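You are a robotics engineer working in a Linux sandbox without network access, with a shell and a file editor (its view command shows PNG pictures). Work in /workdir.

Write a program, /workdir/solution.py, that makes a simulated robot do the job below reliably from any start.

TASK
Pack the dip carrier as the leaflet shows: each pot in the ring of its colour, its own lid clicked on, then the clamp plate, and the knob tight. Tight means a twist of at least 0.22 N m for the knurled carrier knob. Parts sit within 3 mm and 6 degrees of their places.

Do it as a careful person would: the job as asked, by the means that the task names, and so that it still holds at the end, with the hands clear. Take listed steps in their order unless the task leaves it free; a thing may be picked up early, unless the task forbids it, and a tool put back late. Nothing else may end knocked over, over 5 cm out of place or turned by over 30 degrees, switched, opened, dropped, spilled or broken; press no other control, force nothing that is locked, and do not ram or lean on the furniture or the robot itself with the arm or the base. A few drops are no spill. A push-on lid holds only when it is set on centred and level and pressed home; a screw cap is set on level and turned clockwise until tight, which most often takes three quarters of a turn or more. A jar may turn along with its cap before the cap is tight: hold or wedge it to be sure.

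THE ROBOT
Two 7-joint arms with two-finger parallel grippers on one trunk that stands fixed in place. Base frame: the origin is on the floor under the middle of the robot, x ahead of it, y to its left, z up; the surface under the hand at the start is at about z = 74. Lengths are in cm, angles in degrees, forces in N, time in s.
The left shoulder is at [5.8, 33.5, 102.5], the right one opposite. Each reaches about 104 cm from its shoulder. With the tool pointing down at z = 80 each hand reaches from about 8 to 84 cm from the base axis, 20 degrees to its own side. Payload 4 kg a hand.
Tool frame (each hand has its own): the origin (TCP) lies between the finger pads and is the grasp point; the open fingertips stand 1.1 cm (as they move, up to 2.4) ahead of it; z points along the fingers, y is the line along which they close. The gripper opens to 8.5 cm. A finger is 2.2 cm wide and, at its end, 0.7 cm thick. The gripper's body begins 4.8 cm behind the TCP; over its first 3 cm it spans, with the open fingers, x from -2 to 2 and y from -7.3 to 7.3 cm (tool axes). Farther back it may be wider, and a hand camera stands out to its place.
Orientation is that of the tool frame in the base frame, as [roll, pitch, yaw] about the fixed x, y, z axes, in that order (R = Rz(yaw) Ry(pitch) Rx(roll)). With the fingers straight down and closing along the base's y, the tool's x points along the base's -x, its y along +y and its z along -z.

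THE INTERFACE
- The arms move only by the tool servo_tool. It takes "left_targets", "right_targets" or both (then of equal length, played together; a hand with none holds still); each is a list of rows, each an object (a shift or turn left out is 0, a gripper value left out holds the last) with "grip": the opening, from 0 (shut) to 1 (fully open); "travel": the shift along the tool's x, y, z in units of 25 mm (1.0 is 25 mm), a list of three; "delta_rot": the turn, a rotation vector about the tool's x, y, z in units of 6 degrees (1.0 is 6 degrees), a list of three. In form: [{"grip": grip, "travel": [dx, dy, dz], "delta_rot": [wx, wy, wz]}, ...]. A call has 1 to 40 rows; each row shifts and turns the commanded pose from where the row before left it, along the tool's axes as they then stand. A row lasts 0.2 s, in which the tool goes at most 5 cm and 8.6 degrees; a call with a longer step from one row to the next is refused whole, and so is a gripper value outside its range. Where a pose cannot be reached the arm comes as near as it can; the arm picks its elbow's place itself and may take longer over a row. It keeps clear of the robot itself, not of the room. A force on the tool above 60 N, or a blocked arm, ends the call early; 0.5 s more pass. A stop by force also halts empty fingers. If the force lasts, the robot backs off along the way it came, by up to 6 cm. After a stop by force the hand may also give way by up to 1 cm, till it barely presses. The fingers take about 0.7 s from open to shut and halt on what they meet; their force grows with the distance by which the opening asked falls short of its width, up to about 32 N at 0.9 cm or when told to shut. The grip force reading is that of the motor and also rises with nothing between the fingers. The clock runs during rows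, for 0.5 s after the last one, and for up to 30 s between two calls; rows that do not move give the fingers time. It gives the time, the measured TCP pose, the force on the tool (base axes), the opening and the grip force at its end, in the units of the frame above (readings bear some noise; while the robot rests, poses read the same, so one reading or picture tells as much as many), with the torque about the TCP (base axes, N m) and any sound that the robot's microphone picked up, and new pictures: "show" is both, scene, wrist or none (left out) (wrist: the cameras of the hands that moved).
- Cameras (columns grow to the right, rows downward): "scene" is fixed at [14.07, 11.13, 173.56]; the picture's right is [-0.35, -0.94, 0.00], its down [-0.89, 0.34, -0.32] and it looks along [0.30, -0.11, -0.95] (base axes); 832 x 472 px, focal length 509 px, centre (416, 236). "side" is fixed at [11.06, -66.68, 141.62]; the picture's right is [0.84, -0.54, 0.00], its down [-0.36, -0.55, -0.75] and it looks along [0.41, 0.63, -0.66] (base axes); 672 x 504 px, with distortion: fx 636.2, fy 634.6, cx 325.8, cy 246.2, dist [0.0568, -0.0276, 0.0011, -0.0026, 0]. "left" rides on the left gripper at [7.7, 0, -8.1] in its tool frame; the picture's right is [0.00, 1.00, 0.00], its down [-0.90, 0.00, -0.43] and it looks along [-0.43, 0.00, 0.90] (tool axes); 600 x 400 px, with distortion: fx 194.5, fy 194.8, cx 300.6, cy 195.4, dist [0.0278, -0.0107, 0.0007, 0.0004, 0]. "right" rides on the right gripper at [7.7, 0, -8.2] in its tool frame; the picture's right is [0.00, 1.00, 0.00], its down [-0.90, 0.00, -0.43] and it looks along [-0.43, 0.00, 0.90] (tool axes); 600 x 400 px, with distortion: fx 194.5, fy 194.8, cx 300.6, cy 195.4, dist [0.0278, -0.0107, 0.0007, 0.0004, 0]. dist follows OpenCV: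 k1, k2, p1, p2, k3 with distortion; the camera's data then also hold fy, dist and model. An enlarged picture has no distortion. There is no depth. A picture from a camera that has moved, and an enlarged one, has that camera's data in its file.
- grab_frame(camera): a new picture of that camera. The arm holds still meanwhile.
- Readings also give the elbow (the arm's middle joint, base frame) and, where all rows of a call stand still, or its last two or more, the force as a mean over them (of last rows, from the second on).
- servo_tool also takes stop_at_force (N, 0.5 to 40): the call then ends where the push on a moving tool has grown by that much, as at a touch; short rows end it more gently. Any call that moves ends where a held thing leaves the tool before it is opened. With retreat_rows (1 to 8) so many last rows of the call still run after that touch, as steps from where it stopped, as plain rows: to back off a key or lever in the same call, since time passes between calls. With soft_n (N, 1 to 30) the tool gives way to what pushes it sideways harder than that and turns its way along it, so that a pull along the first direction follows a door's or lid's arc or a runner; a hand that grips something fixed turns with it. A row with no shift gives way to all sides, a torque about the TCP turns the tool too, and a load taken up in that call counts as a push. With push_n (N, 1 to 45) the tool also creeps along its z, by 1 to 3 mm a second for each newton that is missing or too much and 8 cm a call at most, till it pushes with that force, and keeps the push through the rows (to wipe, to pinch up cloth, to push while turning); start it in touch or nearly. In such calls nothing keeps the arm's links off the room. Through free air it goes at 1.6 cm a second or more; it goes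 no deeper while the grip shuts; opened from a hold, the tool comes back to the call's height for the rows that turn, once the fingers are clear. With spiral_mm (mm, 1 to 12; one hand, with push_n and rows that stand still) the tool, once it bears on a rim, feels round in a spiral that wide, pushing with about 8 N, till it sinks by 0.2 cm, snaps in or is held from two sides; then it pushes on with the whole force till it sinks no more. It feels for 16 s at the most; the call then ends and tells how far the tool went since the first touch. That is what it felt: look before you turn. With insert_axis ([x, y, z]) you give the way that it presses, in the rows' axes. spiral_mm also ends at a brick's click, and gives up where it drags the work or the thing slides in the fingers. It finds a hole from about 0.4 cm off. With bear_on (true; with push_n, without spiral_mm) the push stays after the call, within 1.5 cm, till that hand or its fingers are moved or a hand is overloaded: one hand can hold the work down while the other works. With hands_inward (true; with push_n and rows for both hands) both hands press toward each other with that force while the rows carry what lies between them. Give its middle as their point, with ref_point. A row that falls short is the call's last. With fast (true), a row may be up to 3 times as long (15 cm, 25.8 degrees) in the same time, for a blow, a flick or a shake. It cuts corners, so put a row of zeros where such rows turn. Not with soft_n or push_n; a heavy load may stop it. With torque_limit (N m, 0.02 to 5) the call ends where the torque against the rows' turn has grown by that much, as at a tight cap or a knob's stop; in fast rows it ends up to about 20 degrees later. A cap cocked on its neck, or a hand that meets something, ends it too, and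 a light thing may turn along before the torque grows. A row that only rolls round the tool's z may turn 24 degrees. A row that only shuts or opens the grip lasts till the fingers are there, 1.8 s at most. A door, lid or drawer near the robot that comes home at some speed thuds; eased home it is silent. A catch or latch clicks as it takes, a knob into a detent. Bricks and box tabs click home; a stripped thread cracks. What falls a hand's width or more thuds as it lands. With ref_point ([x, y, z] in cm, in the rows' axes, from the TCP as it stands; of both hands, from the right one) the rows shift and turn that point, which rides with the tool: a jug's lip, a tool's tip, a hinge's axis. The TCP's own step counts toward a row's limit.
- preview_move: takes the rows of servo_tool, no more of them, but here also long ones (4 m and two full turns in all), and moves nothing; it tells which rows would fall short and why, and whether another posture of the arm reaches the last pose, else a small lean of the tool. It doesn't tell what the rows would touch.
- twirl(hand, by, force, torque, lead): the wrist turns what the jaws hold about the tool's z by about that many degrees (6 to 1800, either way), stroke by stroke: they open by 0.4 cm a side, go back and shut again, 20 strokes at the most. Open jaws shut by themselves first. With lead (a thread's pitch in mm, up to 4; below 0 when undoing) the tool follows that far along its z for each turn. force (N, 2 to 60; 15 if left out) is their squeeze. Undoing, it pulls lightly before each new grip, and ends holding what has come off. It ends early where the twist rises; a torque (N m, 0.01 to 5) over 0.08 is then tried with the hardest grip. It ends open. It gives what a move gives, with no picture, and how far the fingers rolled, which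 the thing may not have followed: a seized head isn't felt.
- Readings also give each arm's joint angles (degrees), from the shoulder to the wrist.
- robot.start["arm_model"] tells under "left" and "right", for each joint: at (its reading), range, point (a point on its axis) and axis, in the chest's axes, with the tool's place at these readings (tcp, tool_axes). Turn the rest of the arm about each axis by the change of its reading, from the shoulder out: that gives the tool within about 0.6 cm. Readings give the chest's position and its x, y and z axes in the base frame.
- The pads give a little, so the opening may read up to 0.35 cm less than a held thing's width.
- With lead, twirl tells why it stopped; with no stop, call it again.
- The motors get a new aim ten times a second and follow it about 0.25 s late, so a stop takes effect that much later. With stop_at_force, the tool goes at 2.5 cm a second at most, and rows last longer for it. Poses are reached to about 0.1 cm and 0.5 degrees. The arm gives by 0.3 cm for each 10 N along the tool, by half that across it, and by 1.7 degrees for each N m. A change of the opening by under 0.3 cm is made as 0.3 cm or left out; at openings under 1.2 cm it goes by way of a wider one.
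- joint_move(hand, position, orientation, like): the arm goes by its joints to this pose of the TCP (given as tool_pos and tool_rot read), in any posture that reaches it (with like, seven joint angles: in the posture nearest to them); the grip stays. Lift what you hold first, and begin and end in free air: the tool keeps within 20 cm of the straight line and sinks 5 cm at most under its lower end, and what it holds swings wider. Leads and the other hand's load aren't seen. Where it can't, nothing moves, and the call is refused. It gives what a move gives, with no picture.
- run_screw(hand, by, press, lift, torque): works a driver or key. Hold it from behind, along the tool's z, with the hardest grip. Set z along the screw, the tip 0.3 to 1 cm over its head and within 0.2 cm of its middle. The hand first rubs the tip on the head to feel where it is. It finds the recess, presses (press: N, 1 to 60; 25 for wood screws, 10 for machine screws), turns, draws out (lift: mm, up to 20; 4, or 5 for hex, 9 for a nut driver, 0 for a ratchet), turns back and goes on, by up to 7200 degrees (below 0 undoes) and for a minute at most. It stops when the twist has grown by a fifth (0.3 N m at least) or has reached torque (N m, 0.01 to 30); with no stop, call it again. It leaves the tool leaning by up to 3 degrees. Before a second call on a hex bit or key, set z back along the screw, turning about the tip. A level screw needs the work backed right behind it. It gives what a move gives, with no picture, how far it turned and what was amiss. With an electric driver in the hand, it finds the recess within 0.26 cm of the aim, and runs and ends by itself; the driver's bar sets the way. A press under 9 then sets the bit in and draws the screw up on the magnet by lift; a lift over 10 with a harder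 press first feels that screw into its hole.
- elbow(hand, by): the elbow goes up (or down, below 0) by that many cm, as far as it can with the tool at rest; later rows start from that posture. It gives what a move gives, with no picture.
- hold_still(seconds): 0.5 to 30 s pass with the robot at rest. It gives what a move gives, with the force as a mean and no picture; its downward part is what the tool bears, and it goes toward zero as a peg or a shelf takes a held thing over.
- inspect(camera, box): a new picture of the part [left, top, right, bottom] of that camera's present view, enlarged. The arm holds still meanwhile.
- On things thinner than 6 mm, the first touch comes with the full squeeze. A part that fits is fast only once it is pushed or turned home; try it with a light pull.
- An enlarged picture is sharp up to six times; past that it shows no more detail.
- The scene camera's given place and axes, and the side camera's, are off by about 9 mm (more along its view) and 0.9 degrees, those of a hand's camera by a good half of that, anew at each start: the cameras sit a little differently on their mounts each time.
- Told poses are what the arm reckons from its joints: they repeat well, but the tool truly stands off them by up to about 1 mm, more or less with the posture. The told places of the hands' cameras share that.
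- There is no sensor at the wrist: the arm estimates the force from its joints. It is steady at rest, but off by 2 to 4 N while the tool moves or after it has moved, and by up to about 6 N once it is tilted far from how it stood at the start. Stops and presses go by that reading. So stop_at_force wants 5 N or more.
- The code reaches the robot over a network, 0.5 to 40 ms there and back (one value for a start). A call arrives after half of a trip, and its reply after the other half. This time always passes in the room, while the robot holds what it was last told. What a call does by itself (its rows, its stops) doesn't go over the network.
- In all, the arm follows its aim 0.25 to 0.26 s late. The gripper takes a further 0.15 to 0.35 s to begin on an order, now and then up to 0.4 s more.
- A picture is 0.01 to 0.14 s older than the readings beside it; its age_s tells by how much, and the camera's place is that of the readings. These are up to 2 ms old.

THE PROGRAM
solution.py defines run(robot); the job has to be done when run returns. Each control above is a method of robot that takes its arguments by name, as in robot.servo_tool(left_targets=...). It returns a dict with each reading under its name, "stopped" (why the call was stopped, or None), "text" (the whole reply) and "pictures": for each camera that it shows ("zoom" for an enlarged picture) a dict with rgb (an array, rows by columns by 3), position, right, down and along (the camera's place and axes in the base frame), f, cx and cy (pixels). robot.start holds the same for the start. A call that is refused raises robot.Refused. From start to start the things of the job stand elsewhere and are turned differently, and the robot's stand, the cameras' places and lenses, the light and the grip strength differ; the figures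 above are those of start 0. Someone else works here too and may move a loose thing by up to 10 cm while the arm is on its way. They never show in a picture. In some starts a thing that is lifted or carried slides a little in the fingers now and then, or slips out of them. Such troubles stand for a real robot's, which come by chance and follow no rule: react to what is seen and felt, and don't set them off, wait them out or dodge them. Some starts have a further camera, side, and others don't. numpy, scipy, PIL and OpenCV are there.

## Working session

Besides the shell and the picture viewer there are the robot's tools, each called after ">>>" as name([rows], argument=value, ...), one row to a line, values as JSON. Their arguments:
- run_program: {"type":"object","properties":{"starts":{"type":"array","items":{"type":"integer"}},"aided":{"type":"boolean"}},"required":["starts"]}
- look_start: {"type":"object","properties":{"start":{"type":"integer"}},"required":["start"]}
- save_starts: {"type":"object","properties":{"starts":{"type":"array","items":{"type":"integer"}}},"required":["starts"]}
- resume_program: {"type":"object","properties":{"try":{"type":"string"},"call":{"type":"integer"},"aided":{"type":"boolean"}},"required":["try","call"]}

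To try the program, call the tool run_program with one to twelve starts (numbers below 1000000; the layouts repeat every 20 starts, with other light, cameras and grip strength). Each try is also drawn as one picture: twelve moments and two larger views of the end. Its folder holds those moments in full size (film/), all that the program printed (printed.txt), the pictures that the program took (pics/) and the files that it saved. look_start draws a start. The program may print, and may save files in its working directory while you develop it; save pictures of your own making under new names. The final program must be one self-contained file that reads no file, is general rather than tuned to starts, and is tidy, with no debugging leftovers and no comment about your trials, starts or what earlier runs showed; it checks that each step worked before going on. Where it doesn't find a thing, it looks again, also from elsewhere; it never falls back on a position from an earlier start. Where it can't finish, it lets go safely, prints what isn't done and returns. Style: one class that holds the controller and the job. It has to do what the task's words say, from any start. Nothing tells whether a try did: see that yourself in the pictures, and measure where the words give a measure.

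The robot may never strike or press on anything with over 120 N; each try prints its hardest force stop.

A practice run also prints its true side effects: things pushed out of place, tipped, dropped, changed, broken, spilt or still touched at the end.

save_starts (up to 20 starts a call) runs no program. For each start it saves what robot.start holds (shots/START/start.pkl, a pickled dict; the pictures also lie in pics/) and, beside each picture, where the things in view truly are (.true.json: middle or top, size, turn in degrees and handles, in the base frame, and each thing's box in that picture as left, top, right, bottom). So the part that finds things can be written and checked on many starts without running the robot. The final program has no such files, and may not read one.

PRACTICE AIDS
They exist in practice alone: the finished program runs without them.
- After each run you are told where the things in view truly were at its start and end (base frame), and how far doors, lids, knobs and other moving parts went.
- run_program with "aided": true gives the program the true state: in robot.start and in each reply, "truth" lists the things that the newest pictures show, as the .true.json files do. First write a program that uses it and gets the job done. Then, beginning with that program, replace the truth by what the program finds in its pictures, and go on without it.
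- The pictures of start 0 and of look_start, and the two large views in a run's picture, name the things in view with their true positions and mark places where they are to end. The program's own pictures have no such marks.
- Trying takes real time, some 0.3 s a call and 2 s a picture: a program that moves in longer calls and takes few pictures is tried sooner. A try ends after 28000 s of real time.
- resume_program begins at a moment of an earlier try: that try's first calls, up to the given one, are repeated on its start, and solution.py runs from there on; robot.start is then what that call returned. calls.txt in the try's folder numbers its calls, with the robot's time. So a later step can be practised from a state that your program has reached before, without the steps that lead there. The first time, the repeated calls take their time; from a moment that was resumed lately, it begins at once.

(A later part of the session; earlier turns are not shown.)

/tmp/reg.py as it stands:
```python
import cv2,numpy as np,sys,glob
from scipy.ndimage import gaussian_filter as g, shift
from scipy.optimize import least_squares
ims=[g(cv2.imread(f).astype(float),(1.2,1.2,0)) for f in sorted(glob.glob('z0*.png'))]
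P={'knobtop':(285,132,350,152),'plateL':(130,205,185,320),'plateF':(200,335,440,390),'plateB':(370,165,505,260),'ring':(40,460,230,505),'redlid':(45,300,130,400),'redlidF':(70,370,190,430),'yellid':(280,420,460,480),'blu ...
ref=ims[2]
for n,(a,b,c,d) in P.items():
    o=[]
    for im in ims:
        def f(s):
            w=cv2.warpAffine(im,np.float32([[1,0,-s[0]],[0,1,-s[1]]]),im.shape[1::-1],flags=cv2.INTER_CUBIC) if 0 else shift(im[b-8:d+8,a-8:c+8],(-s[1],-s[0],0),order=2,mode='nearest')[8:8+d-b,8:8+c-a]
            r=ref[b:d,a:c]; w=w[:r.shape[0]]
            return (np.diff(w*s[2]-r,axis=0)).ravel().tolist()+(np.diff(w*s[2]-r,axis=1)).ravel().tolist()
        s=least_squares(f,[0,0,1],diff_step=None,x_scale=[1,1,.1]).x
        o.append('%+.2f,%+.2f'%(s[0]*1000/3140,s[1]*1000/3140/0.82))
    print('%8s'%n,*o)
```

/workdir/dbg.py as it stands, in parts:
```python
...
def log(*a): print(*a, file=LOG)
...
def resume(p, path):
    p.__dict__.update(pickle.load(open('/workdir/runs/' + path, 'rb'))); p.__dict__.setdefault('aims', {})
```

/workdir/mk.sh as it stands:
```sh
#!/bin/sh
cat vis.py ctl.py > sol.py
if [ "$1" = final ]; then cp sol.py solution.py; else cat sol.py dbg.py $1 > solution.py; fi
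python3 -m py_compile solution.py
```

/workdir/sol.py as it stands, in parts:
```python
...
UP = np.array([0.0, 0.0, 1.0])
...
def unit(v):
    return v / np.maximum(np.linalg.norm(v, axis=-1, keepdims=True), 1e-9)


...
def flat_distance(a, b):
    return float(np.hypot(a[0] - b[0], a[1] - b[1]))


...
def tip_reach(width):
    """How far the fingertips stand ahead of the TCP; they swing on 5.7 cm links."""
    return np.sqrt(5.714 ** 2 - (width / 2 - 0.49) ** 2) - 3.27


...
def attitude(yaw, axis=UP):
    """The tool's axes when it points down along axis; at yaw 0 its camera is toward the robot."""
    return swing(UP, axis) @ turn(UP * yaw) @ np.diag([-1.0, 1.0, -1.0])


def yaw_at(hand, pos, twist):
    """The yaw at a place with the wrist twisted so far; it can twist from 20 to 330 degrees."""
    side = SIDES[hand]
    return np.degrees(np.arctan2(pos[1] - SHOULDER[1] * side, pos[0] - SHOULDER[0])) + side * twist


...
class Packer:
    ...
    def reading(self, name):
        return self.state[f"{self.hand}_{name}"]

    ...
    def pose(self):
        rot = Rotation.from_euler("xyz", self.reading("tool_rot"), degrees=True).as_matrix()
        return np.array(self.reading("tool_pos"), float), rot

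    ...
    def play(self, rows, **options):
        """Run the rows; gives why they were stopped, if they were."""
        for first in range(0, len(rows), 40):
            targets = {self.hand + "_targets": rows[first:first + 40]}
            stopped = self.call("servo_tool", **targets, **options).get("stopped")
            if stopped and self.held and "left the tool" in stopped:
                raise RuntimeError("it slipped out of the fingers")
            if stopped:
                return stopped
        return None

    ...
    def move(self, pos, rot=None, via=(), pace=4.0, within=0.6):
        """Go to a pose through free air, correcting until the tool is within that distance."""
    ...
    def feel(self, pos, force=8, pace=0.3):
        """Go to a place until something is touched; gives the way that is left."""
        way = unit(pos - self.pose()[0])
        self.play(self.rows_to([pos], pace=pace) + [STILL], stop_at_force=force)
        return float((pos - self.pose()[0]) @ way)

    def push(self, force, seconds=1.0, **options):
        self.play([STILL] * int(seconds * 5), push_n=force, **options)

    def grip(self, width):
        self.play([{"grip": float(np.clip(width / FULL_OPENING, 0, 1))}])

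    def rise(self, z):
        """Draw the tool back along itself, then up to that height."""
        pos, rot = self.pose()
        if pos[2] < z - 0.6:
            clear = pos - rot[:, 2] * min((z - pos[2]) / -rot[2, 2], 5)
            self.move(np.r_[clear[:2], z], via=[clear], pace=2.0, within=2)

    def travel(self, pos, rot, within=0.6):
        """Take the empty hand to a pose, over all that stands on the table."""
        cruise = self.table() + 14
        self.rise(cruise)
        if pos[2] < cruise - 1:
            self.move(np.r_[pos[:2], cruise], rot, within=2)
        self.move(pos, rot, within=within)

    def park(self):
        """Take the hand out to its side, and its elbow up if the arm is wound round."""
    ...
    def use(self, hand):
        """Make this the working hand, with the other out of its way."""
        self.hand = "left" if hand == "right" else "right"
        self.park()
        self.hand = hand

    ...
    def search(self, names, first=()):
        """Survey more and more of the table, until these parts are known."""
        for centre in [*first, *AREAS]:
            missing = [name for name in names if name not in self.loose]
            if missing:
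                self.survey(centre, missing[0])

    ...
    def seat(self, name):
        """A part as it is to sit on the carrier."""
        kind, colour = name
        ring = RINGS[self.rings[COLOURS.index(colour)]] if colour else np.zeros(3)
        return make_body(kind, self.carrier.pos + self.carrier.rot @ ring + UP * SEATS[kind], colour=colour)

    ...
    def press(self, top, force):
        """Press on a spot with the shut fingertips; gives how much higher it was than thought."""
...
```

```bash
cd /workdir && for r in runs/023_start*; do echo -n "$r: "; awk '/STROKE/{s=$5; gsub(/pop/,"p",s); gsub(/snap/,"s",s); n=substr(s,length(prev)+1); prev=s; printf "%s%s%d%s ", ($2>100?"L":""), ($4=="True"?"S":""), $3*100, (n==""?"":"[" n "]")}' $r/log.txt; echo; done
```

```text
runs/023_start201: L15 LS11 1 L6 L7 L0 L5 L5 L6 L5 L5 LS20[ps] S32 S42 S62[p,] S48 S33 S28 
runs/023_start203: L3 L0 L0 L0 L6 L1 L2 L1 L2 L2 LS17 S53[p,] S34 S14 S30 
runs/023_start205: LS5 1 L11 L-8 L6 L-6 L1 L-17 L9 L-2 L5 LS36 S19 S59[p,] S18 S47 S15 
runs/023_start206: L-1 L13 L-3 L1 L0 L2 L-2 L14 L2 L2 LS-5 S31[p,] S37 S19 S30 
runs/023_start208: L7 L4 L-5 L-5 L-11 L-12 L1 L-3 L-14 L4 LS22 S3[p,] S56 S27 S51 S26 
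runs/023_start210: L7 L-4 L1 L5 L16 L5 L-6 L14 L3 L-4 LS17 S28 S25 S46[p,] S25 S38 S48 
runs/023_start211: L-1 L2 L9 L-8 L1 L1 L-3 L-2 L1 L2 LS23 S31 S38[p,] S32 23 LS16 24 LS-4 S18 S13 26 LS33 7 LS-14 S-16 S16 -20 LS18 -12 L46 LS8 S-1 31 LS31 S-1 S33 S24 16 LS23 S32 S16 S32 
runs/023_start214: LS0 -10 L5 L9 L0 L1 L3 L-3 LS-2 -6 L-8 L8 LS15 S21 S20 S23 S24 S44[p,] S27 S33 S10 
runs/023_start217: L2 L-3 L-21 L-2 L3 L-11 L7 L6 L-6 L15 LS28 11 LS39 S-1 -12 LS34 S21[ps] S31 S8 S21 S-10 S0 5 LS21 S11 S-9 13 LS-21 S-28 S10 19 LS13 S6 S-19 -21 LS8 S16 S28 S4 -5 LS-21 S20 S-41 S25 S32 LS-1 18[ps] LS6 S41 S-5 S3 26 LS-11 S14 S25 S18 S18 43 LS19 S40 22 LS7 S21 S30 S49 
runs/023_start219: L0 L10 L16 L11 L-2 L14 L8 L14 L1 L10 LS4 S21 S19 S17 S10 S26 S13 S26 S41 
```

```bash
cd /workdir && cat > k14.py <<'EOF'
def MAIN(p):
    resume(p,'023_start217/state281.pkl'); p.aims={}
    R=p.robot.r
    def lids():
        T={t['name']:t for t in R.grab_frame(camera='scene')['truth']}
        return ''.join(str(t['centre'][2])[-1] for n,t in sorted(T.items()) if n.endswith('dip lid'))
    p.use('right')
    print(lids())
    for colour,plan in [('red',[(0,45),(1.0,30),(1.0,45),(1.7,20),(1.7,30),(1.7,45)]),('yellow',[(1.3,45),(1.3,45)]),('green',[(1.7,45)])]:
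        top=p.seat(('lid',colour)).pos
        for off,f in plan:
            p.sounds=''
            h=p.press(top-off*unit((top-p.carrier.pos)*[1,1,0]),f)
            print(colour,off,f,'%.2f'%h,p.sounds,lids())
    p.park()
EOF
./mk.sh k14.py
```

```text
(no output)
```

>>> resume_program(try="023_start217", call=281, aided=true)

```text
start 217: the program ran to its end; ended at 588 s after 77 calls; force stops 0; side effects: none; picture: runs/043_start217/film.png
truly, at the start (base frame, cm): slate dip carrier middle [47.8, -4.0, 78.5], turned -90.0 degrees; red dip pot middle [31.7, -23.4, 76.5], turned -27.0 degrees; yellow dip pot middle [44.4, 14.0, 76.8], turned -125.0 degrees; green dip pot middle [36.2, 13.9, 76.8], turned 89.0 degrees; blue dip pot middle [48.5, -34.8, 76.8], turned 36.0 degrees; white dip pot middle [36.3, 22.9, 76.8], turned 89.0 degrees; clamp plate middle [56.8, -24.5, 75.6], turned 88.0 degrees; red dip lid middle [54.2, 13.6, 75.3], turned 89.0 degrees; yellow dip lid middle [45.2, -22.6, 75.3], turned 88.0 degrees; green dip lid middle [54.3, 22.6, 75.3], turned 89.0 degrees; blue dip lid middle [46.4, 24.3, 75.3], turned 58.0 degrees; white dip lid middle [52.2, -42.6, 75.3], turned -5.0 degrees; knurled carrier knob middle [38.6, -39.5, 76.0], turned -73.0 degrees; dip pot board middle [47.3, 20.7, 74.4], turned -91.0 degrees; dip lid board middle [47.8, -29.7, 74.4], turned -92.0 degrees
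truly, at the end (base frame, cm): slate dip carrier middle [47.8, -4.0, 78.5], turned -90.0 degrees; red dip pot middle [41.1, -3.9, 77.6], turned -50.0 degrees; yellow dip pot middle [45.8, -10.4, 77.6], turned -146.0 degrees; green dip pot middle [53.4, -8.0, 77.6], turned 68.0 degrees; blue dip pot middle [53.4, -0.1, 77.6], turned -29.0 degrees; white dip pot middle [45.8, 2.5, 77.6], turned 77.0 degrees; clamp plate middle [56.8, -24.5, 75.6], turned 88.0 degrees; red dip lid middle [41.1, -3.9, 79.4], turned 66.0 degrees; yellow dip lid middle [45.8, -10.4, 79.4], turned 102.0 degrees; green dip lid middle [53.4, -8.0, 79.4], turned 79.0 degrees; blue dip lid middle [53.4, -0.1, 79.4], turned 35.0 degrees; white dip lid middle [45.8, 2.5, 79.4], turned 17.0 degrees; knurled carrier knob middle [38.6, -39.5, 76.0], turned -73.0 degrees; dip lid board middle [47.8, -29.7, 74.4], turned -92.0 degrees; dip pot board middle [47.3, 20.7, 74.4], turned -91.0 degrees
44444
red 0 45 -0.04  44444
red 1.0 30 -0.02  44444
red 1.0 45 -0.05  44444
red 1.7 20 -0.01  44444
red 1.7 30 -0.03  44444
red 1.7 45 -0.03  44444
yellow 1.3 45 -0.02  44444
yellow 1.3 45 -0.04  44444
green 1.7 45 -0.06  44444
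twists pops 0 0 calls 67 pics 0 sim 588.0 real 107
```

```bash
cd /workdir && cat > k15.py <<'EOF'
def MAIN(p):
    resume(p,'023_start217/state299.pkl'); p.hand='right'; p.aims={}
    R=p.robot.r
    pic=R.grab_frame(camera='side')['pictures']['side']
    d=np.array([47.8,-4,81])-pic['position']; u=pic['cx']+pic['f']*(d@pic['right'])/(d@pic['along']); v=pic['cy']+pic['f']*(d@pic['down'])/(d@pic['along'])
    box=[int(u-66),int(v-50),int(u+66),int(v+50)]
    n=[0]
    def rep(a):
        ims=[R.inspect(camera='side',box=box)['pictures']['zoom']['rgb'].astype(float) for i in range(3)]
        cv2.imwrite('z%02d.png'%n[0],np.mean(ims,0)[...,::-1].round().astype(np.uint8)); n[0]+=1
        print(n[0]-1,a,p.reading('force'),p.pose()[0],p.sounds); p.sounds=''
    pos=np.array([47.8,-4.0,81.6+tip_reach(1.3)])
    rot=attitude(yaw_at('right',pos,175))
    p.travel(pos+UP*5,rot); p.grip(1.3); p.move(pos+UP*0.3,rot,pace=1,within=.12)
    rep('free'); rep('free'); rep('free')
    for f in (10,20,45,45,20):
        p.push(f,2.0,bear_on=True); rep(f)
    p.move(pos+UP*0.3); rep('free')
    p.park()
EOF
./mk.sh k15.py
```

```text
(no output)
```

>>> resume_program(try="023_start217", call=299, aided=true)

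```text
start 217: the program ran to its end; ended at 522 s after 39 calls; force stops 0; side effects: none; picture: runs/044_start217/film.png
truly, at the start (base frame, cm): slate dip carrier middle [47.8, -4.0, 78.5], turned -90.0 degrees; red dip pot middle [31.7, -23.4, 76.5], turned -27.0 degrees; yellow dip pot middle [44.4, 14.0, 76.8], turned -125.0 degrees; green dip pot middle [36.2, 13.9, 76.8], turned 89.0 degrees; blue dip pot middle [48.5, -34.8, 76.8], turned 36.0 degrees; white dip pot middle [36.3, 22.9, 76.8], turned 89.0 degrees; clamp plate middle [56.8, -24.5, 75.6], turned 88.0 degrees; red dip lid middle [54.2, 13.6, 75.3], turned 89.0 degrees; yellow dip lid middle [45.2, -22.6, 75.3], turned 88.0 degrees; green dip lid middle [54.3, 22.6, 75.3], turned 89.0 degrees; blue dip lid middle [46.4, 24.3, 75.3], turned 58.0 degrees; white dip lid middle [52.2, -42.6, 75.3], turned -5.0 degrees; knurled carrier knob middle [38.6, -39.5, 76.0], turned -73.0 degrees; dip pot board middle [47.3, 20.7, 74.4], turned -91.0 degrees; dip lid board middle [47.8, -29.7, 74.4], turned -92.0 degrees
truly, at the end (base frame, cm): slate dip carrier middle [47.8, -4.0, 78.5], turned -90.0 degrees; red dip pot middle [41.1, -4.1, 77.6], turned -51.0 degrees; yellow dip pot middle [45.8, -10.4, 77.6], turned -146.0 degrees; green dip pot middle [53.4, -8.1, 77.6], turned 68.0 degrees; white dip pot middle [45.8, 2.5, 77.6], turned 77.0 degrees; clamp plate middle [47.9, -4.0, 80.8], turned 113.0 degrees; red dip lid middle [41.1, -4.1, 79.4], turned 65.0 degrees; yellow dip lid middle [45.8, -10.4, 79.4], turned 102.0 degrees; green dip lid middle [53.4, -8.1, 79.4], turned 79.0 degrees; blue dip lid middle [53.4, 0.0, 79.4], turned 35.0 degrees; white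 dip lid middle [45.8, 2.5, 79.4], turned 17.0 degrees; knurled carrier knob middle [38.6, -39.5, 76.0], turned -73.0 degrees; dip lid board middle [47.8, -29.7, 74.4], turned -92.0 degrees; dip pot board middle [47.3, 20.7, 74.4], turned -91.0 degrees
0 free [-2.0, -1.2, 1.6] [47.82 -4.   84.33] 
1 free [-2.0, -1.2, 1.6] [47.82 -4.   84.33] 
2 free [-2.0, -1.2, 1.6] [47.82 -4.   84.33] 
3 10 [-2.3, -3.0, 9.1] [47.84 -3.99 83.98] 
4 20 [-5.8, -5.7, 21.4] [47.84 -3.99 83.98] 
5 45 [-12.6, -9.9, 45.0] [47.83 -3.98 83.97] 
6 45 [-12.6, -9.7, 44.8] [47.83 -3.97 83.97] 
7 20 [-5.3, -5.0, 19.6] [47.83 -3.97 83.98] 
8 free [-2.9, -2.1, 14.9] [47.83 -3.98 83.98] 
twists pops 0 0 calls 11 pics 0 sim 521.8 real 76
```

```bash
cd /workdir/runs/044_start217 && python3 /tmp/reg.py
```

```text
 knobtop -0.05,+0.28 -0.02,+0.14 +0.00,+0.00 +0.05,+4.17 +0.03,+4.26 +0.00,+4.37 -0.01,+4.33 -0.13,+4.09 -0.12,+4.14
  plateL -0.00,+0.00 +0.00,+0.00 +0.00,+0.00 +0.02,+0.04 +0.01,+0.02 -0.03,-0.02 -0.07,-0.08 -0.09,-0.12 -0.10,-0.15
  plateF +0.00,-0.00 +0.00,-0.00 +0.00,+0.00 -0.01,+0.07 -0.03,+0.05 -0.06,+0.01 -0.11,-0.06 -0.16,-0.11 -0.15,-0.11
  plateB +0.01,+0.03 +0.00,+0.01 +0.00,+0.00 +0.02,+0.09 -0.01,+0.08 -0.05,+0.05 -0.08,+0.01 -0.12,-0.05 -0.12,-0.06
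    ring -0.00,+0.00 +0.00,+0.00 +0.00,+0.00 -0.01,-0.01 -0.01,-0.02 +0.00,-0.03 +0.01,-0.05 +0.02,-0.06 +0.02,-0.06
  redlid +0.00,-0.00 +0.00,-0.00 +0.00,+0.00 +0.01,-0.02 +0.00,-0.05 -0.01,-0.11 -0.02,-0.16 -0.05,-0.17 -0.06,-0.18
 redlidF +0.01,+0.00 -0.00,+0.00 +0.00,+0.00 +0.01,-0.02 -0.00,-0.06 -0.02,-0.13 -0.07,-0.20 -0.11,-0.23 -0.12,-0.23
  yellid +0.00,-0.00 +0.00,-0.00 +0.00,+0.00 -0.01,-0.02 -0.02,-0.08 -0.05,-0.16 -0.10,-0.24 -0.14,-0.18 -0.13,-0.13
 bluelid +0.02,+0.05 +0.01,+0.02 +0.00,+0.00 +0.03,+0.05 +0.01,+0.04 -0.02,+0.01 -0.04,-0.02 -0.06,-0.04 -0.05,-0.06
   green +0.00,+0.00 -0.00,+0.00 +0.00,+0.00 +0.00,-0.01 -0.01,-0.04 -0.04,-0.09 -0.08,-0.14 -0.13,-0.17 -0.11,-0.18
```

View /workdir/runs/044_start217/z05.png

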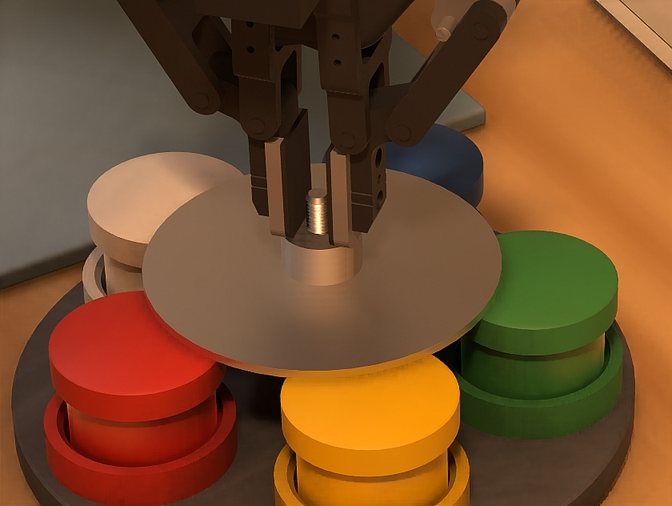

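```bash
cd /workdir && cat > k16.py <<'EOF'
def MAIN(p):
    R=p.robot.r
    T={}
    for cam in ('scene','right','left'): T.update({t['name']:t for t in R.grab_frame(camera=cam)['truth']})
    for n,t in sorted(T.items()):
        if 'board' not in n and 'leaf' not in n: print(n,t['centre'],t['tilt'],t['foot_top_z'])
    for b in ([200,100,400,233],):
        z=R.inspect(camera='right',box=[150,150,450,350])['pictures']['zoom']; cv2.imwrite('zz.png',z['rgb'][...,::-1])
    pic=R.grab_frame(camera='side')['pictures']['side']
    d=np.array(T['clamp plate']['centre'])-pic['position']; u=pic['cx']+pic['f']*(d@pic['right'])/(d@pic['along']); v=pic['cy']+pic['f']*(d@pic['down'])/(d@pic['along'])
    p.hand='right'; p.rise(100)
    z=R.inspect(camera='side',box=[int(u-66),int(v-50),int(u+66),int(v+50)])['pictures']['zoom']; cv2.imwrite('zs.png',z['rgb'][...,::-1])
EOF
./mk.sh k16.py
```

```text
(no output)
```

>>> resume_program(try="026_start302", call=319, aided=true)

```text
start 302: the program ran to its end; ended at 526 s after 7 calls; force stops 0; side effects: none; picture: runs/045_start302/film.png
truly, at the start (base frame, cm): slate dip carrier middle [51.7, 1.4, 78.5], turned -91.0 degrees; red dip pot middle [38.9, -18.3, 76.8], turned -91.0 degrees; yellow dip pot middle [48.9, 16.7, 76.8], turned -104.0 degrees; green dip pot middle [41.8, 19.0, 76.8], turned 90.0 degrees; blue dip pot middle [48.4, -25.0, 76.8], turned -89.0 degrees; white dip pot middle [42.2, 31.5, 76.8], turned -133.0 degrees; clamp plate middle [61.6, -18.3, 75.6], turned 92.0 degrees; red dip lid middle [62.2, 17.1, 75.3], turned -73.0 degrees; yellow dip lid middle [49.9, -17.2, 75.3], turned 92.0 degrees; green dip lid middle [59.8, 30.1, 75.3], turned 69.0 degrees; blue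 dip lid middle [51.0, 31.4, 75.3], turned -158.0 degrees; white dip lid middle [49.6, -35.0, 75.3], turned -16.0 degrees; knurled carrier knob middle [35.0, -28.7, 75.2], turned 167.0 degrees; dip lid board middle [53.0, -24.1, 74.4], turned -88.0 degrees; dip pot board middle [52.8, 26.0, 74.4], turned -90.0 degrees
truly, at the end (base frame, cm): slate dip carrier middle [51.7, 1.4, 78.5], turned -91.0 degrees; red dip pot middle [45.0, 1.5, 77.6], turned -73.0 degrees; yellow dip pot middle [49.5, -5.0, 77.6], turned -100.0 degrees; blue dip pot middle [57.4, 5.3, 77.6], turned -105.0 degrees; white dip pot middle [49.8, 8.0, 77.6], turned -101.0 degrees; clamp plate middle [51.7, 1.4, 80.8], turned 114.0 degrees; red dip lid middle [45.0, 1.5, 79.4], turned -139.0 degrees; yellow dip lid middle [49.5, -5.0, 79.5], turned 105.0 degrees; green dip lid middle [57.2, -2.8, 79.4], turned 20.0 degrees; blue dip lid middle [57.4, 5.3, 79.4], turned 173.0 degrees; white dip lid middle [49.8, 8.0, 79.4], turned -7.0 degrees; knurled carrier knob middle [51.7, 1.4, 83.6], turned -166.0 degrees; dip pot board middle [52.8, 26.0, 74.4], turned -90.0 degrees; dip carrier leaflet middle [83.0, 3.2, 87.3], turned -94.0 degrees; dip lid board middle [53.0, -24.1, 74.4], turned -88.0 degrees
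blue dip lid [57.4, 5.3, 79.4] 0 [78.8, 79.9]
blue dip pot [57.4, 5.3, 77.6] 0 [75.6, 79.6]
clamp plate [51.7, 1.4, 80.8] 1 [79.9, 81.8]
green dip lid [57.2, -2.8, 79.4] 0 [78.8, 79.9]
knurled carrier knob [51.7, 1.4, 83.6] 0 [82.3, 84.8]
red dip lid [45.0, 1.5, 79.4] 0 [78.8, 79.9]
red dip pot [45.0, 1.5, 77.6] 0 [75.6, 79.6]
slate dip carrier [51.7, 1.4, 78.5] 0 [74.0, 82.9]
white dip lid [49.8, 8.0, 79.4] 0 [78.8, 79.9]
white dip pot [49.8, 8.0, 77.6] 0 [75.6, 79.6]
yellow dip lid [49.5, -5.0, 79.5] 0 [78.9, 80.0]
yellow dip pot [49.5, -5.0, 77.6] 0 [75.6, 79.6]
twists pops 0 0 calls 1 pics 0 sim 525.6 real 5
```

>>> resume_program(try="027_start70006", call=313, aided=true)

```text
start 70006: the program ran to its end; ended at 517 s after 7 calls; force stops 0; side effects: none; picture: runs/046_start70006/film.png
truly, at the start (base frame, cm): slate dip carrier middle [45.9, -3.6, 78.5], turned -92.0 degrees; red dip pot middle [31.6, -20.0, 76.5], turned -78.0 degrees; yellow dip pot middle [45.6, 15.5, 76.8], turned 92.0 degrees; green dip pot middle [36.6, 15.1, 76.8], turned 92.0 degrees; blue dip pot middle [51.3, -33.0, 76.8], turned -179.0 degrees; white dip pot middle [36.2, 24.1, 76.8], turned 92.0 degrees; clamp plate middle [56.6, -23.5, 75.6], turned 90.0 degrees; red dip lid middle [54.6, 15.9, 75.3], turned 92.0 degrees; yellow dip lid middle [61.5, -34.3, 75.3], turned -89.0 degrees; green dip lid middle [54.2, 24.9, 75.3], turned 92.0 degrees; blue dip lid middle [43.3, 23.6, 75.3], turned -160.0 degrees; white dip lid middle [43.6, -34.7, 75.3], turned -87.0 degrees; knurled carrier knob middle [56.8, -40.4, 76.0], turned -1.0 degrees; dip pot board middle [47.3, 22.6, 74.4], turned -88.0 degrees; dip carrier leaflet middle [76.8,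 1.4, 87.3], turned -85.0 degrees; dip lid board middle [47.8, -29.0, 74.4], turned -90.0 degrees
truly, at the end (base frame, cm): slate dip carrier middle [45.9, -3.6, 78.5], turned -92.0 degrees; red dip pot middle [39.1, -3.5, 77.6], turned -112.0 degrees; yellow dip pot middle [43.7, -10.0, 77.6], turned 68.0 degrees; green dip pot middle [51.3, -7.9, 77.6], turned 69.0 degrees; white dip pot middle [44.0, 2.9, 77.6], turned 94.0 degrees; clamp plate middle [45.9, -3.6, 80.8], turned 116.0 degrees; red dip lid middle [39.1, -3.5, 79.5], turned 64.0 degrees; yellow dip lid middle [43.7, -10.0, 79.4], turned -50.0 degrees; green dip lid middle [51.3, -7.9, 79.4], turned 102.0 degrees; blue dip lid middle [51.5, 0.1, 79.4], turned 172.0 degrees; white dip lid middle [44.0, 2.9, 79.4], turned -85.0 degrees; knurled carrier knob middle [45.9, -3.6, 83.6], turned 50.0 degrees; dip pot board middle [47.3, 22.6, 74.4], turned -88.0 degrees; dip carrier leaflet middle [76.8, 1.4, 87.3], turned -85.0 degrees; dip lid board middle [47.8, -29.0, 74.4], turned -90.0 degrees
blue dip lid [51.5, 0.1, 79.4] 0 [78.8, 79.9]
blue dip pot [51.5, 0.1, 77.6] 0 [75.6, 79.6]
clamp plate [45.9, -3.6, 80.8] 1 [79.9, 81.8]
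green dip lid [51.3, -7.9, 79.4] 0 [78.8, 79.9]
green dip pot [51.3, -7.9, 77.6] 0 [75.6, 79.6]
knurled carrier knob [45.9, -3.6, 83.6] 0 [82.3, 84.8]
red dip lid [39.1, -3.5, 79.5] 0 [78.9, 80.0]
red dip pot [39.1, -3.5, 77.6] 0 [75.6, 79.6]
slate dip carrier [45.9, -3.6, 78.5] 0 [74.0, 82.9]
white dip lid [44.0, 2.9, 79.4] 0 [78.8, 79.9]
white dip pot [44.0, 2.9, 77.6] 0 [75.6, 79.6]
yellow dip lid [43.7, -10.0, 79.4] 0 [78.8, 79.9]
yellow dip pot [43.7, -10.0, 77.6] 0 [75.6, 79.6]
twists pops 0 0 calls 1 pics 0 sim 517.4 real 5
```

```bash
cd /workdir && for r in runs/023_start*; do echo -n "$r: "; grep -n "snap" $r/log.txt | grep -v STROKE | grep -v pop | sed -E "s/.*#([0-9]+) servo . n([0-9]+) (\{[^}]*\})?.*/\1:\3/" | tr -d "'" | tr '\n' ' '; echo; done; awk '/after call 152/{f=1} f{print} /after call 179/{exit}' runs/023_start217/log.txt | sed -e "s/J \[[^]]*\]//" | grep -v look | cut -c1-220 | tail -22
```

```text
runs/023_start201: 175:{push_n: 30} 200:{push_n: 30} 224:{push_n: 30} 248:{push_n: 30} 275:{push_n: 30} 375: 389: 390: 
runs/023_start203: 174:{push_n: 30} 201:{push_n: 30} 225:{push_n: 30} 251:{push_n: 30} 277:{push_n: 30} 388: 
runs/023_start205: 175:{push_n: 30} 201:{push_n: 30} 225:{push_n: 30} 249:{push_n: 30} 274:{push_n: 30} 399: 400: 
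runs/023_start206: 178:{push_n: 30} 202:{push_n: 30} 227:{push_n: 30} 252:{push_n: 30} 276:{push_n: 30} 385: 
runs/023_start208: 188:{push_n: 30} 214:{push_n: 30} 238:{push_n: 30} 262:{push_n: 30} 287:{push_n: 30} 385: 391: 
runs/023_start210: 175:{push_n: 30} 201:{push_n: 30} 243:{push_n: 30} 268:{push_n: 30} 294:{push_n: 30} 406: 
runs/023_start211: 173:{push_n: 30} 199:{push_n: 30} 225:{push_n: 30} 251:{push_n: 30} 277:{push_n: 30} 386: 387: 432: 437: 447: 482: 487: 492: 498: 502: 507: 512: 517: 
runs/023_start214: 174:{push_n: 30} 199:{push_n: 30} 223:{push_n: 30} 248:{push_n: 30} 274:{push_n: 30} 413: 
runs/023_start217: 175:{push_n: 30} 200:{push_n: 30} 226:{push_n: 30} 252:{push_n: 30} 277:{push_n: 30} 405:{torque_limit: 0.32} 571:{torque_limit: 0.32} 
runs/023_start219: 177:{push_n: 30} 202:{push_n: 30} 226:{push_n: 30} 255:{push_n: 30} 279:{push_n: 30} 
    #164 servo l n1  g0.00 t 277.7 [54.1, 13.44, 76.82] [-179.9, 0.1, -124.7] F [0.2, 0.0, -2.1] Mz -0.06 w 5.47  [ 0.1  -0.02  0.  ]  
> carry (after call 164)
    #165 servo l n9   t 280.0 [54.13, 13.43, 83.35] [-179.9, 0.1, -124.7] F [-1.8, 0.6, -3.7] Mz -0.18 w 5.47  [ 0.03 -0.01 -0.03]  
    #166 servo l n15   t 283.5 [40.96, -4.0, 83.28] [-179.9, 0.5, -149.2] F [-1.3, 2.6, -1.2] Mz 0.02 w 5.47  [-0.01  0.06 -0.1 ]  
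> sight (after call 166)
      fit red lid [40.85 -4.02 82.24] t1.2 s0.72 d [-0.03 -0.09  0.04] pics [41]
      fit  carrier [47.58 -4.09 75.5 ] t0.0 s0.56 d [-0.1 -0.1  0. ] pics [41]
    #168 servo l n4   t 285.0 [40.92, -3.97, 82.04] [-179.9, 0.5, -149.2] F [-0.4, -0.6, -1.8] Mz 0.0 w 5.47  [ 0.02  0.1  -0.1 ]  
    #169 servo l n3   t 286.1 [40.93, -4.08, 82.18] [179.7, -0.4, -148.7] F [0.5, 0.5, -1.3] Mz -0.06 w 5.47  [ 0.03 -0.01  0.04]  
    #170 servo l n9 {'stop_at_force': 7}  t 288.4 [40.9, -4.1, 81.1] [179.8, -0.4, -148.7] F [-1.4, -0.1, -3.0] Mz 0.1 w 5.47  [ 0.   -0.03  0.04]  
    #171 servo l n1  g0.79 t 289.6 [40.91, -4.1, 81.11] [179.8, -0.4, -148.7] F [-1.4, -0.1, -2.8] Mz 0.09 w 6.64  [ 0.01 -0.03  0.05]  
> click ('lid', 'red') (after call 171)
    #172 servo l n4   t 290.9 [40.76, -4.13, 83.73] [179.8, -0.4, -148.7] F [1.7, 0.1, -2.0] Mz -0.07 w 6.64  [-0.02 -0.04  0.01]  
    #173 servo l n1  g0.00 t 292.4 [40.76, -4.13, 83.72] [179.8, -0.4, -148.7] F [1.7, 0.1, -2.0] Mz -0.06 w 0.0  [-0.02 -0.04 -0.  ]  
    #174 servo l n11 {'stop_at_force': 6}  t 295.2 [40.8, -4.18, 82.32] [179.8, -0.4, -148.7] F [-0.4, -0.2, -0.6] Mz 0.07 w 0.0  [ 0.02 -0.09  0.4 ] stopped in row 11 (left hand): the force on the tool changed by as muc
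    #175 servo l n10 {'push_n': 30}  t 297.8 [40.85, -4.26, 82.13] [-180.0, -0.1, -148.7] F [-4.2, 6.8, 29.3] Mz 0.12 w 0.0    {'heard': 'snap'}
    #176 servo l n5   t 299.3 [40.82, -4.2, 84.62] [179.8, -0.4, -148.7] F [-1.3, -0.9, -1.7] Mz -0.3 w 0.0  [-0.04  0.06 -1.6 ]  
    #177 servo l n1  g1.00 t 301.0 [40.82, -4.2, 84.6] [179.8, -0.4, -148.7] F [-1.4, -0.8, -1.8] Mz -0.28 w 8.48  [-0.04  0.06 -1.62]  
> on_seat ('lid', 'red') (after call 177)
    #178 servo l n4   t 302.4 [40.88, -4.21, 87.8] [179.8, -0.4, -148.7] F [-0.4, -1.8, -2.7] Mz -0.16 w 8.48  [ 0.04 -0.01  0.  ]  
      fit red lid [40.82 -4.24 79.91] t0.4 s0.83 d [ 0.04 -0.15  0.11] pics [42]
> pack ('lid', 'yellow') (after call 179)
```

```bash
cd /workdir && sed -n 150,215p runs/026_start302/calls.txt | tr '\n' ';' | sed 's/servo_tool/s/g'; ls runs/026_start302/pics | grep png | sed -n 38,52p | tr '\n' ' '; cat runs/026_start302/printed.txt
```

```text
150 254.0 s s;151 256.0 s s;152 256.0 s inspect;153 257.4 s s;154 260.3 s s;155 262.8 s s;156 264.0 s s;157 264.0 s inspect;158 265.4 s s;159 268.1 s s;160 268.9 s s;161 268.9 s inspect;162 270.2 s s;163 271.9 s s;164 273.5 s s;165 275.9 s s;166 278.2 s s;167 278.3 s inspect;168 279.7 s s;169 280.8 s s;170 283.2 s s;171 284.1 s s;172 285.4 s s;173 287.0 s s;174 289.4 s s;175 292.0 s s;176 293.3 s s;177 294.8 s s;178 296.2 s s;179 296.2 s inspect;180 299.5 s s;181 302.5 s s;182 303.6 s s;183 303.6 s inspect;184 305.0 s s;185 307.8 s s;186 308.5 s s;187 308.5 s inspect;188 309.8 s s;189 311.5 s s;190 313.1 s s;191 315.5 s s;192 319.2 s s;193 319.3 s inspect;194 320.7 s s;195 321.8 s s;196 322.9 s s;197 325.3 s s;198 326.4 s s;199 327.7 s s;200 329.2 s s;201 331.8 s s;202 334.4 s s;203 335.9 s s;204 337.6 s s;205 338.9 s s;206 339.0 s inspect;207 342.5 s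 s;208 343.8 s s;209 343.8 s inspect;210 345.2 s s;211 348.0 s s;212 348.7 s s;213 348.7 s inspect;214 350.0 s s;215 351.7 s s;161_zoom.png 165_zoom.png 170_zoom.png 176_zoom.png 182_zoom.png 188_zoom.png 192_zoom.png 199_zoom.png 212_zoom.png 216_zoom.png 221_zoom.png 227_zoom.png 241_zoom.png 245_zoom.png 249_zoom.png the carrier is packed
```

```bash
cd /workdir && cat > k17.py <<'EOF'
def MAIN(p):
    R=p.robot.r
    p.hand='left' if abs(p.state['left_gripper_width']-5.5)<.3 else 'right'
    print(p.hand,R.start.get('heard'),R.start.get('stopped'),p.pose()[0],p.reading('force'))
    def rep(a):
        T={t['name']:t for t in R.grab_frame(camera=p.hand)['truth']}
        t=min((t for n,t in T.items() if n.endswith('dip lid')),key=lambda t:flat_distance(t['centre'],p.pose()[0]))
        print(a,t['name'],t['centre'],t['tilt'],t['foot_top_z'],p.sounds,p.pose()[0][2],p.reading('force')); p.sounds=''
        return t
    rep('held'); p.grip(6.7); t=rep('free')
    top=np.r_[t['centre'][:2],79.9]; pos=top+UP*tip_reach(0); rot=p.pose()[1]
    p.move(pos+UP*1.5,rot,pace=1.5); p.grip(0)
    p.feel(pos-UP*0.3,force=6,pace=0.2); rep('felt')
    for f in (8,12,16,20,30,45): p.push(f,2.0); rep(f)
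    p.rise(pos[2]+4); rep('off')
EOF
./mk.sh k17.py
```

```text
(no output)
```

>>> resume_program(try="026_start302", call=170, aided=true)

```text
start 302: the program ran to its end; ended at 308 s after 22 calls; force stops 0; side effects: none; picture: runs/047_start302/film.png
truly, at the start (base frame, cm): slate dip carrier middle [51.7, 1.4, 78.5], turned -91.0 degrees; red dip pot middle [38.9, -18.3, 76.8], turned -91.0 degrees; yellow dip pot middle [48.9, 16.7, 76.8], turned -104.0 degrees; green dip pot middle [41.8, 19.0, 76.8], turned 90.0 degrees; blue dip pot middle [48.4, -25.0, 76.8], turned -89.0 degrees; white dip pot middle [42.2, 31.5, 76.8], turned -133.0 degrees; clamp plate middle [61.6, -18.3, 75.6], turned 92.0 degrees; red dip lid middle [62.2, 17.1, 75.3], turned -73.0 degrees; yellow dip lid middle [49.9, -17.2, 75.3], turned 92.0 degrees; green dip lid middle [59.8, 30.1, 75.3], turned 69.0 degrees; blue dip lid middle [51.0, 31.4, 75.3], turned -158.0 degrees; white dip lid middle [49.6, -35.0, 75.3], turned -16.0 degrees; knurled carrier knob middle [35.0, -28.7, 75.2], turned 167.0 degrees; dip lid board middle [53.0, -24.1, 74.4], turned -88.0 degrees; dip pot board middle [52.8, 26.0, 74.4], turned -90.0 degrees
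truly, at the end (base frame, cm): slate dip carrier middle [51.7, 1.4, 78.5], turned -91.0 degrees; red dip pot middle [44.9, 1.6, 77.6], turned -74.0 degrees; yellow dip pot middle [49.5, -5.0, 77.6], turned -100.0 degrees; green dip pot middle [57.1, -2.7, 77.6], turned 58.0 degrees; blue dip pot middle [57.3, 5.3, 77.6], turned -105.0 degrees; white dip pot middle [49.8, 7.9, 77.6], turned -100.0 degrees; clamp plate middle [61.6, -18.3, 75.6], turned 92.0 degrees; red dip lid middle [62.2, 17.1, 75.3], turned -73.0 degrees; yellow dip lid middle [49.5, -5.0, 79.4], turned 105.0 degrees; green dip lid middle [59.8, 30.1, 75.3], turned 69.0 degrees; blue dip lid middle [51.0, 31.4, 75.3], turned -158.0 degrees; white dip lid middle [49.6, -35.0, 75.3], turned -16.0 degrees; knurled carrier knob middle [35.0, -28.7, 75.2], turned 167.0 degrees; dip lid board middle [53.0, -24.1, 74.4], turned -88.0 degrees; dip pot board middle [52.8, 26.0, 74.4], turned -90.0 degrees; dip carrier leaflet middle [83.0, 3.2, 87.3], turned -94.0 degrees
right None None [49.42 -5.03 81.23] [0.0, 0.3, 0.4]
held yellow dip lid [49.4, -5.0, 79.6] 0 [79.0, 80.2]  81.23 [0.0, 0.3, 0.4]
free yellow dip lid [49.4, -5.0, 79.5] 0 [78.9, 80.0]  81.24 [0.0, 0.3, 0.6]
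felt yellow dip lid [49.4, -5.0, 79.5] 0 [78.9, 80.0]  82.35 [-1.7, 2.1, 0.9]
8 yellow dip lid [49.5, -5.0, 79.5] 0 [78.9, 80.0]  82.32 [-2.5, 1.0, 7.4]
12 yellow dip lid [49.5, -4.9, 79.5] 0 [78.9, 80.0]  82.3 [-3.9, 0.0, 12.5]
16 yellow dip lid [49.5, -4.9, 79.4] 0 [78.9, 80.0]  82.29 [-4.4, -0.4, 16.0]
20 yellow dip lid [49.5, -4.9, 79.3] 0 [78.8, 79.9] snap 82.19 [-6.3, -1.0, 19.6]
30 yellow dip lid [49.5, -4.9, 79.3] 0 [78.8, 79.9]  82.17 [-9.6, -3.6, 30.7]
45 yellow dip lid [49.5, -4.9, 79.3] 0 [78.8, 79.9]  82.15 [-13.2, -6.6, 45.0]
off yellow dip lid [49.5, -5.0, 79.4] 0 [78.8, 79.9]  86.37 [-1.2, 0.2, -2.9]
twists pops 0 0 calls 12 pics 0 sim 308.1 real 45
```

```bash
cd /workdir && cat > k18.py <<'EOF'
def MAIN(p):
    R=p.robot.r
    p.hand='right'
    print(p.hand,R.start.get('heard'),R.start.get('stopped'),p.pose()[0],p.reading('force'))
    def rep(a):
        T={t['name']:t for t in R.grab_frame(camera=p.hand)['truth']}
        t=min((t for n,t in T.items() if n.endswith('dip lid')),key=lambda t:flat_distance(t['centre'],p.pose()[0]))
        print(a,t['name'],t['centre'],t['tilt'],t['foot_top_z'],p.sounds,p.pose()[0][2],p.reading('force')); p.sounds=''
        return t
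    t=rep('start')
    top=np.r_[t['centre'][:2],79.9]; pos=top+UP*tip_reach(0); rot=p.pose()[1]
    p.rise(pos[2]+4); rep('off')
    for f in (30,45):
        p.move(pos+UP*1.5,rot,pace=1.5)
        p.feel(pos-UP*0.3,force=6,pace=0.2); rep('felt')
        p.push(f,2.0); rep(f)
        p.rise(pos[2]+4); rep('off')
EOF
./mk.sh k18.py
```

```text
(no output)
```

>>> resume_program(try="026_start302", call=175, aided=true)

```text
start 302: the program ran to its end; ended at 311 s after 18 calls; force stops 0; side effects: none; picture: runs/048_start302/film.png
truly, at the start (base frame, cm): slate dip carrier middle [51.7, 1.4, 78.5], turned -91.0 degrees; red dip pot middle [38.9, -18.3, 76.8], turned -91.0 degrees; yellow dip pot middle [48.9, 16.7, 76.8], turned -104.0 degrees; green dip pot middle [41.8, 19.0, 76.8], turned 90.0 degrees; blue dip pot middle [48.4, -25.0, 76.8], turned -89.0 degrees; white dip pot middle [42.2, 31.5, 76.8], turned -133.0 degrees; clamp plate middle [61.6, -18.3, 75.6], turned 92.0 degrees; red dip lid middle [62.2, 17.1, 75.3], turned -73.0 degrees; yellow dip lid middle [49.9, -17.2, 75.3], turned 92.0 degrees; green dip lid middle [59.8, 30.1, 75.3], turned 69.0 degrees; blue dip lid middle [51.0, 31.4, 75.3], turned -158.0 degrees; white dip lid middle [49.6, -35.0, 75.3], turned -16.0 degrees; knurled carrier knob middle [35.0, -28.7, 75.2], turned 167.0 degrees; dip lid board middle [53.0, -24.1, 74.4], turned -88.0 degrees; dip pot board middle [52.8, 26.0, 74.4], turned -90.0 degrees
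truly, at the end (base frame, cm): slate dip carrier middle [51.7, 1.4, 78.5], turned -91.0 degrees; red dip pot middle [44.9, 1.6, 77.6], turned -74.0 degrees; yellow dip pot middle [49.5, -4.9, 77.6], turned -101.0 degrees; green dip pot middle [57.1, -2.7, 77.6], turned 58.0 degrees; blue dip pot middle [57.3, 5.3, 77.6], turned -105.0 degrees; white dip pot middle [49.8, 7.9, 77.6], turned -100.0 degrees; clamp plate middle [61.6, -18.3, 75.6], turned 92.0 degrees; red dip lid middle [62.2, 17.1, 75.3], turned -73.0 degrees; yellow dip lid middle [49.5, -4.9, 79.5], turned 105.0 degrees; green dip lid middle [59.8, 30.1, 75.3], turned 69.0 degrees; blue dip lid middle [51.0, 31.4, 75.3], turned -158.0 degrees; white dip lid middle [49.6, -35.0, 75.3], turned -16.0 degrees; knurled carrier knob middle [35.0, -28.7, 75.2], turned 167.0 degrees; dip lid board middle [53.0, -24.1, 74.4], turned -88.0 degrees; dip pot board middle [52.8, 26.0, 74.4], turned -90.0 degrees; dip carrier leaflet middle [83.0, 3.2, 87.3], turned -94.0 degrees
right None None [49.5  -4.99 82.31] [-8.6, -4.1, 31.3]
start yellow dip lid [49.5, -4.9, 79.5] 0 [78.9, 80.0]  82.31 [-8.6, -4.1, 31.3]
off yellow dip lid [49.5, -5.0, 79.5] 0 [78.9, 80.0]  84.63 [-0.9, 1.2, -4.1]
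felt yellow dip lid [49.5, -5.0, 79.5] 0 [78.9, 80.0]  82.35 [-1.3, -0.8, 0.1]
30 yellow dip lid [49.5, -4.9, 79.5] 0 [78.9, 80.0]  82.28 [-9.0, -7.3, 30.2]
off yellow dip lid [49.5, -4.9, 79.5] 0 [78.9, 80.0]  84.67 [-0.6, 1.9, -4.8]
felt yellow dip lid [49.5, -4.9, 79.5] 0 [78.9, 80.0]  82.35 [-1.9, 0.7, 1.2]
45 yellow dip lid [49.5, -4.9, 79.5] 0 [78.9, 80.0]  82.28 [-13.2, -8.7, 44.5]
off yellow dip lid [49.5, -4.9, 79.5] 0 [78.9, 80.0]  86.33 [-1.6, 0.3, -2.7]
twists pops 0 0 calls 10 pics 0 sim 311.0 real 26
```

```bash
cd /workdir && python3 - <<'EOF'
import re,glob
for f in sorted(glob.glob('runs/0[12]*/log.txt')):
    L=open(f).read().split('\n'); out=[]
    for i,l in enumerate(L):
        if "'push_n': 30" in l or "'push_n': 42" in l:
            z=lambda s: float(re.search(r't [\d.]+ \[[^,]*, [^,]*, ([\d.]+)\]',s).group(1))
            try: out.append('%.2f%s%s'%(z(L[i-1])-z(l),'F' if 'snap' in L[i-1] else '','' if 'snap' in l else '-'))
            except Exception: pass
    if out: print(f[5:-8],*out)
EOF
cat > k19.py <<'EOF'
def MAIN(p):
    R=p.robot.r
    p.hand='right'
    print(R.start['text'][-300:], p.pose()[0],p.reading('force'))
    def rep(a):
        T={t['name']:t for t in R.grab_frame(camera=p.hand)['truth']}
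        t=min((t for n,t in T.items() if n.endswith('dip lid')),key=lambda t:flat_distance(t['centre'],p.pose()[0]))
        print(a,t['name'],t['centre'],t['tilt'],t['foot_top_z'],p.sounds,p.pose()[0][2],p.reading('force')); p.sounds=''
        return t
    p.push(30,2.0); rep(30)
EOF
./mk.sh k19.py
```

```text
010_start0 0.08- 0.19 0.21 0.07- 0.18
012_start0 0.20 0.15 0.18 0.15 0.20
013_start0 0.19 0.17 0.15 0.18 0.17
015_start1 0.20 0.19 0.16 0.15 0.19
015_start2 0.17 0.18 0.19 0.18 0.17
015_start4 0.17 0.19 0.18 0.17 0.17
015_start5 0.16 0.20 0.17 0.17 0.17
016_start12 0.17 0.21 0.18 0.18 0.19
016_start14 0.16 0.16 0.17 0.16 0.20
016_start17 0.18 0.20 0.16 0.18 0.20
016_start3 0.17 0.17 0.18 0.19 0.17
016_start6 0.17 0.20 0.18 0.18 0.07F-
016_start9 0.19 0.18 0.19 0.21 0.17
017_start10 0.06F- 0.16 0.18 0.17 0.20
017_start11 0.18 0.18 0.18 0.19 0.19
017_start12 0.18 0.20 0.19 0.17 0.19
017_start13 0.18 0.15 0.19 0.17 0.19
017_start14 0.18 0.19 0.18 0.17 0.20
017_start15 0.18 0.18 0.15 0.19 0.18
017_start16 0.18 0.19 0.18 0.18 0.17
017_start18 0.17 0.19 0.17 0.20 0.19
017_start19 0.23 0.19 0.19 0.16 0.20
017_start7 0.19 0.20 0.18 0.18 0.17
017_start8 0.17 0.19 0.19 0.18 0.18
017_start9 0.19 0.19 0.18 0.17 0.16
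019_start120 0.17 0.18 0.20 0.16 0.17
019_start121 0.19 0.18 0.19 0.20 0.18
019_start122 0.16 0.17 0.15 0.17 0.17
019_start123 0.18 0.18 0.20 0.14 0.18
019_start124 0.19 0.16 0.19 0.20 0.17
019_start125 0.17 0.18 0.16 0.21 0.19
019_start126 0.19 0.15 0.17 0.19 0.17
019_start137 0.17 0.19 0.16 0.15 0.15
019_start17 0.18 0.18 0.17 0.06F- 0.18
019_start3 0.19 0.19 0.18 0.18 0.17
019_start6 0.18 0.16 0.18 0.18 0.18
022_start15 0.17 0.17 0.15 0.14 0.16
022_start2 0.19 0.17 0.18 0.20 0.15
022_start5 0.18 0.17 0.17 0.15 0.19
022_start9 0.18 0.18 0.16 0.18 0.19
023_start201 0.16 0.16 0.14 0.15 0.15
023_start203 0.18 0.19 0.18 0.16 0.16
023_start205 0.20 0.15 0.17 0.20 0.20
023_start206 0.20 0.19 0.17 0.17 0.19
023_start208 0.18 0.15 0.17 0.18 0.18
023_start210 0.17 0.17 0.16 0.15 0.19
023_start211 0.15 0.21 0.18 0.16 0.18
023_start214 0.16 0.19 0.15 0.16 0.20
023_start217 0.19 0.18 0.16 0.18 0.17
023_start219 0.17 0.18 0.18 0.18 0.18
```

>>> resume_program(try="026_start302", call=174, aided=true)

```text
start 302: the program ran to its end; ended at 292 s after 2 calls; force stops 0; side effects: dip yellow lid is still touched; picture: runs/049_start302/film.png
truly, at the start (base frame, cm): slate dip carrier middle [51.7, 1.4, 78.5], turned -91.0 degrees; red dip pot middle [38.9, -18.3, 76.8], turned -91.0 degrees; yellow dip pot middle [48.9, 16.7, 76.8], turned -104.0 degrees; green dip pot middle [41.8, 19.0, 76.8], turned 90.0 degrees; blue dip pot middle [48.4, -25.0, 76.8], turned -89.0 degrees; white dip pot middle [42.2, 31.5, 76.8], turned -133.0 degrees; clamp plate middle [61.6, -18.3, 75.6], turned 92.0 degrees; red dip lid middle [62.2, 17.1, 75.3], turned -73.0 degrees; yellow dip lid middle [49.9, -17.2, 75.3], turned 92.0 degrees; green dip lid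 middle [59.8, 30.1, 75.3], turned 69.0 degrees; blue dip lid middle [51.0, 31.4, 75.3], turned -158.0 degrees; white dip lid middle [49.6, -35.0, 75.3], turned -16.0 degrees; knurled carrier knob middle [35.0, -28.7, 75.2], turned 167.0 degrees; dip lid board middle [53.0, -24.1, 74.4], turned -88.0 degrees; dip pot board middle [52.8, 26.0, 74.4], turned -90.0 degrees
truly, at the end (base frame, cm): slate dip carrier middle [51.7, 1.4, 78.5], turned -91.0 degrees; red dip pot middle [44.9, 1.6, 77.6], turned -74.0 degrees; yellow dip pot middle [49.5, -4.9, 77.6], turned -100.0 degrees; green dip pot middle [57.1, -2.7, 77.6], turned 58.0 degrees; blue dip pot middle [57.3, 5.3, 77.6], turned -105.0 degrees; white dip pot middle [49.8, 7.9, 77.6], turned -100.0 degrees; clamp plate middle [61.6, -18.3, 75.6], turned 92.0 degrees; red dip lid middle [62.2, 17.1, 75.3], turned -73.0 degrees; yellow dip lid middle [49.5, -4.9, 79.5], turned 105.0 degrees; green dip lid middle [59.8, 30.1, 75.3], turned 69.0 degrees; blue dip lid middle [51.0, 31.4, 75.3], turned -158.0 degrees; white dip lid middle [49.6, -35.0, 75.3], turned -16.0 degrees; knurled carrier knob middle [35.0, -28.7, 75.2], turned 167.0 degrees; dip lid board middle [53.0, -24.1, 74.4], turned -88.0 degrees; dip pot board middle [52.8, 26.0, 74.4], turned -90.0 degrees; dip carrier leaflet middle [83.0, 3.2, 87.3], turned -94.0 degrees
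l's z of: [320.0, -120.0]
chest position: [0.0, 0.01, 102.47]
chest axes: [[1.0, 0.0, 0.0], [0.0, 1.0, 0.0], [0.0, 0.0, 1.0]]
heard: snap
stopped in row 10 (right hand): the force on the tool changed by as much as was asked; the commanded pose now lies on the row's line, as far along as the tool got [49.48 -5.05 82.38] [-1.8, 1.3, 1.4]
30 yellow dip lid [49.5, -4.9, 79.5] 0 [78.9, 80.0]  82.28 [-8.5, -4.0, 31.3]
twists pops 0 0 calls 1 pics 0 sim 292.0 real 5
```

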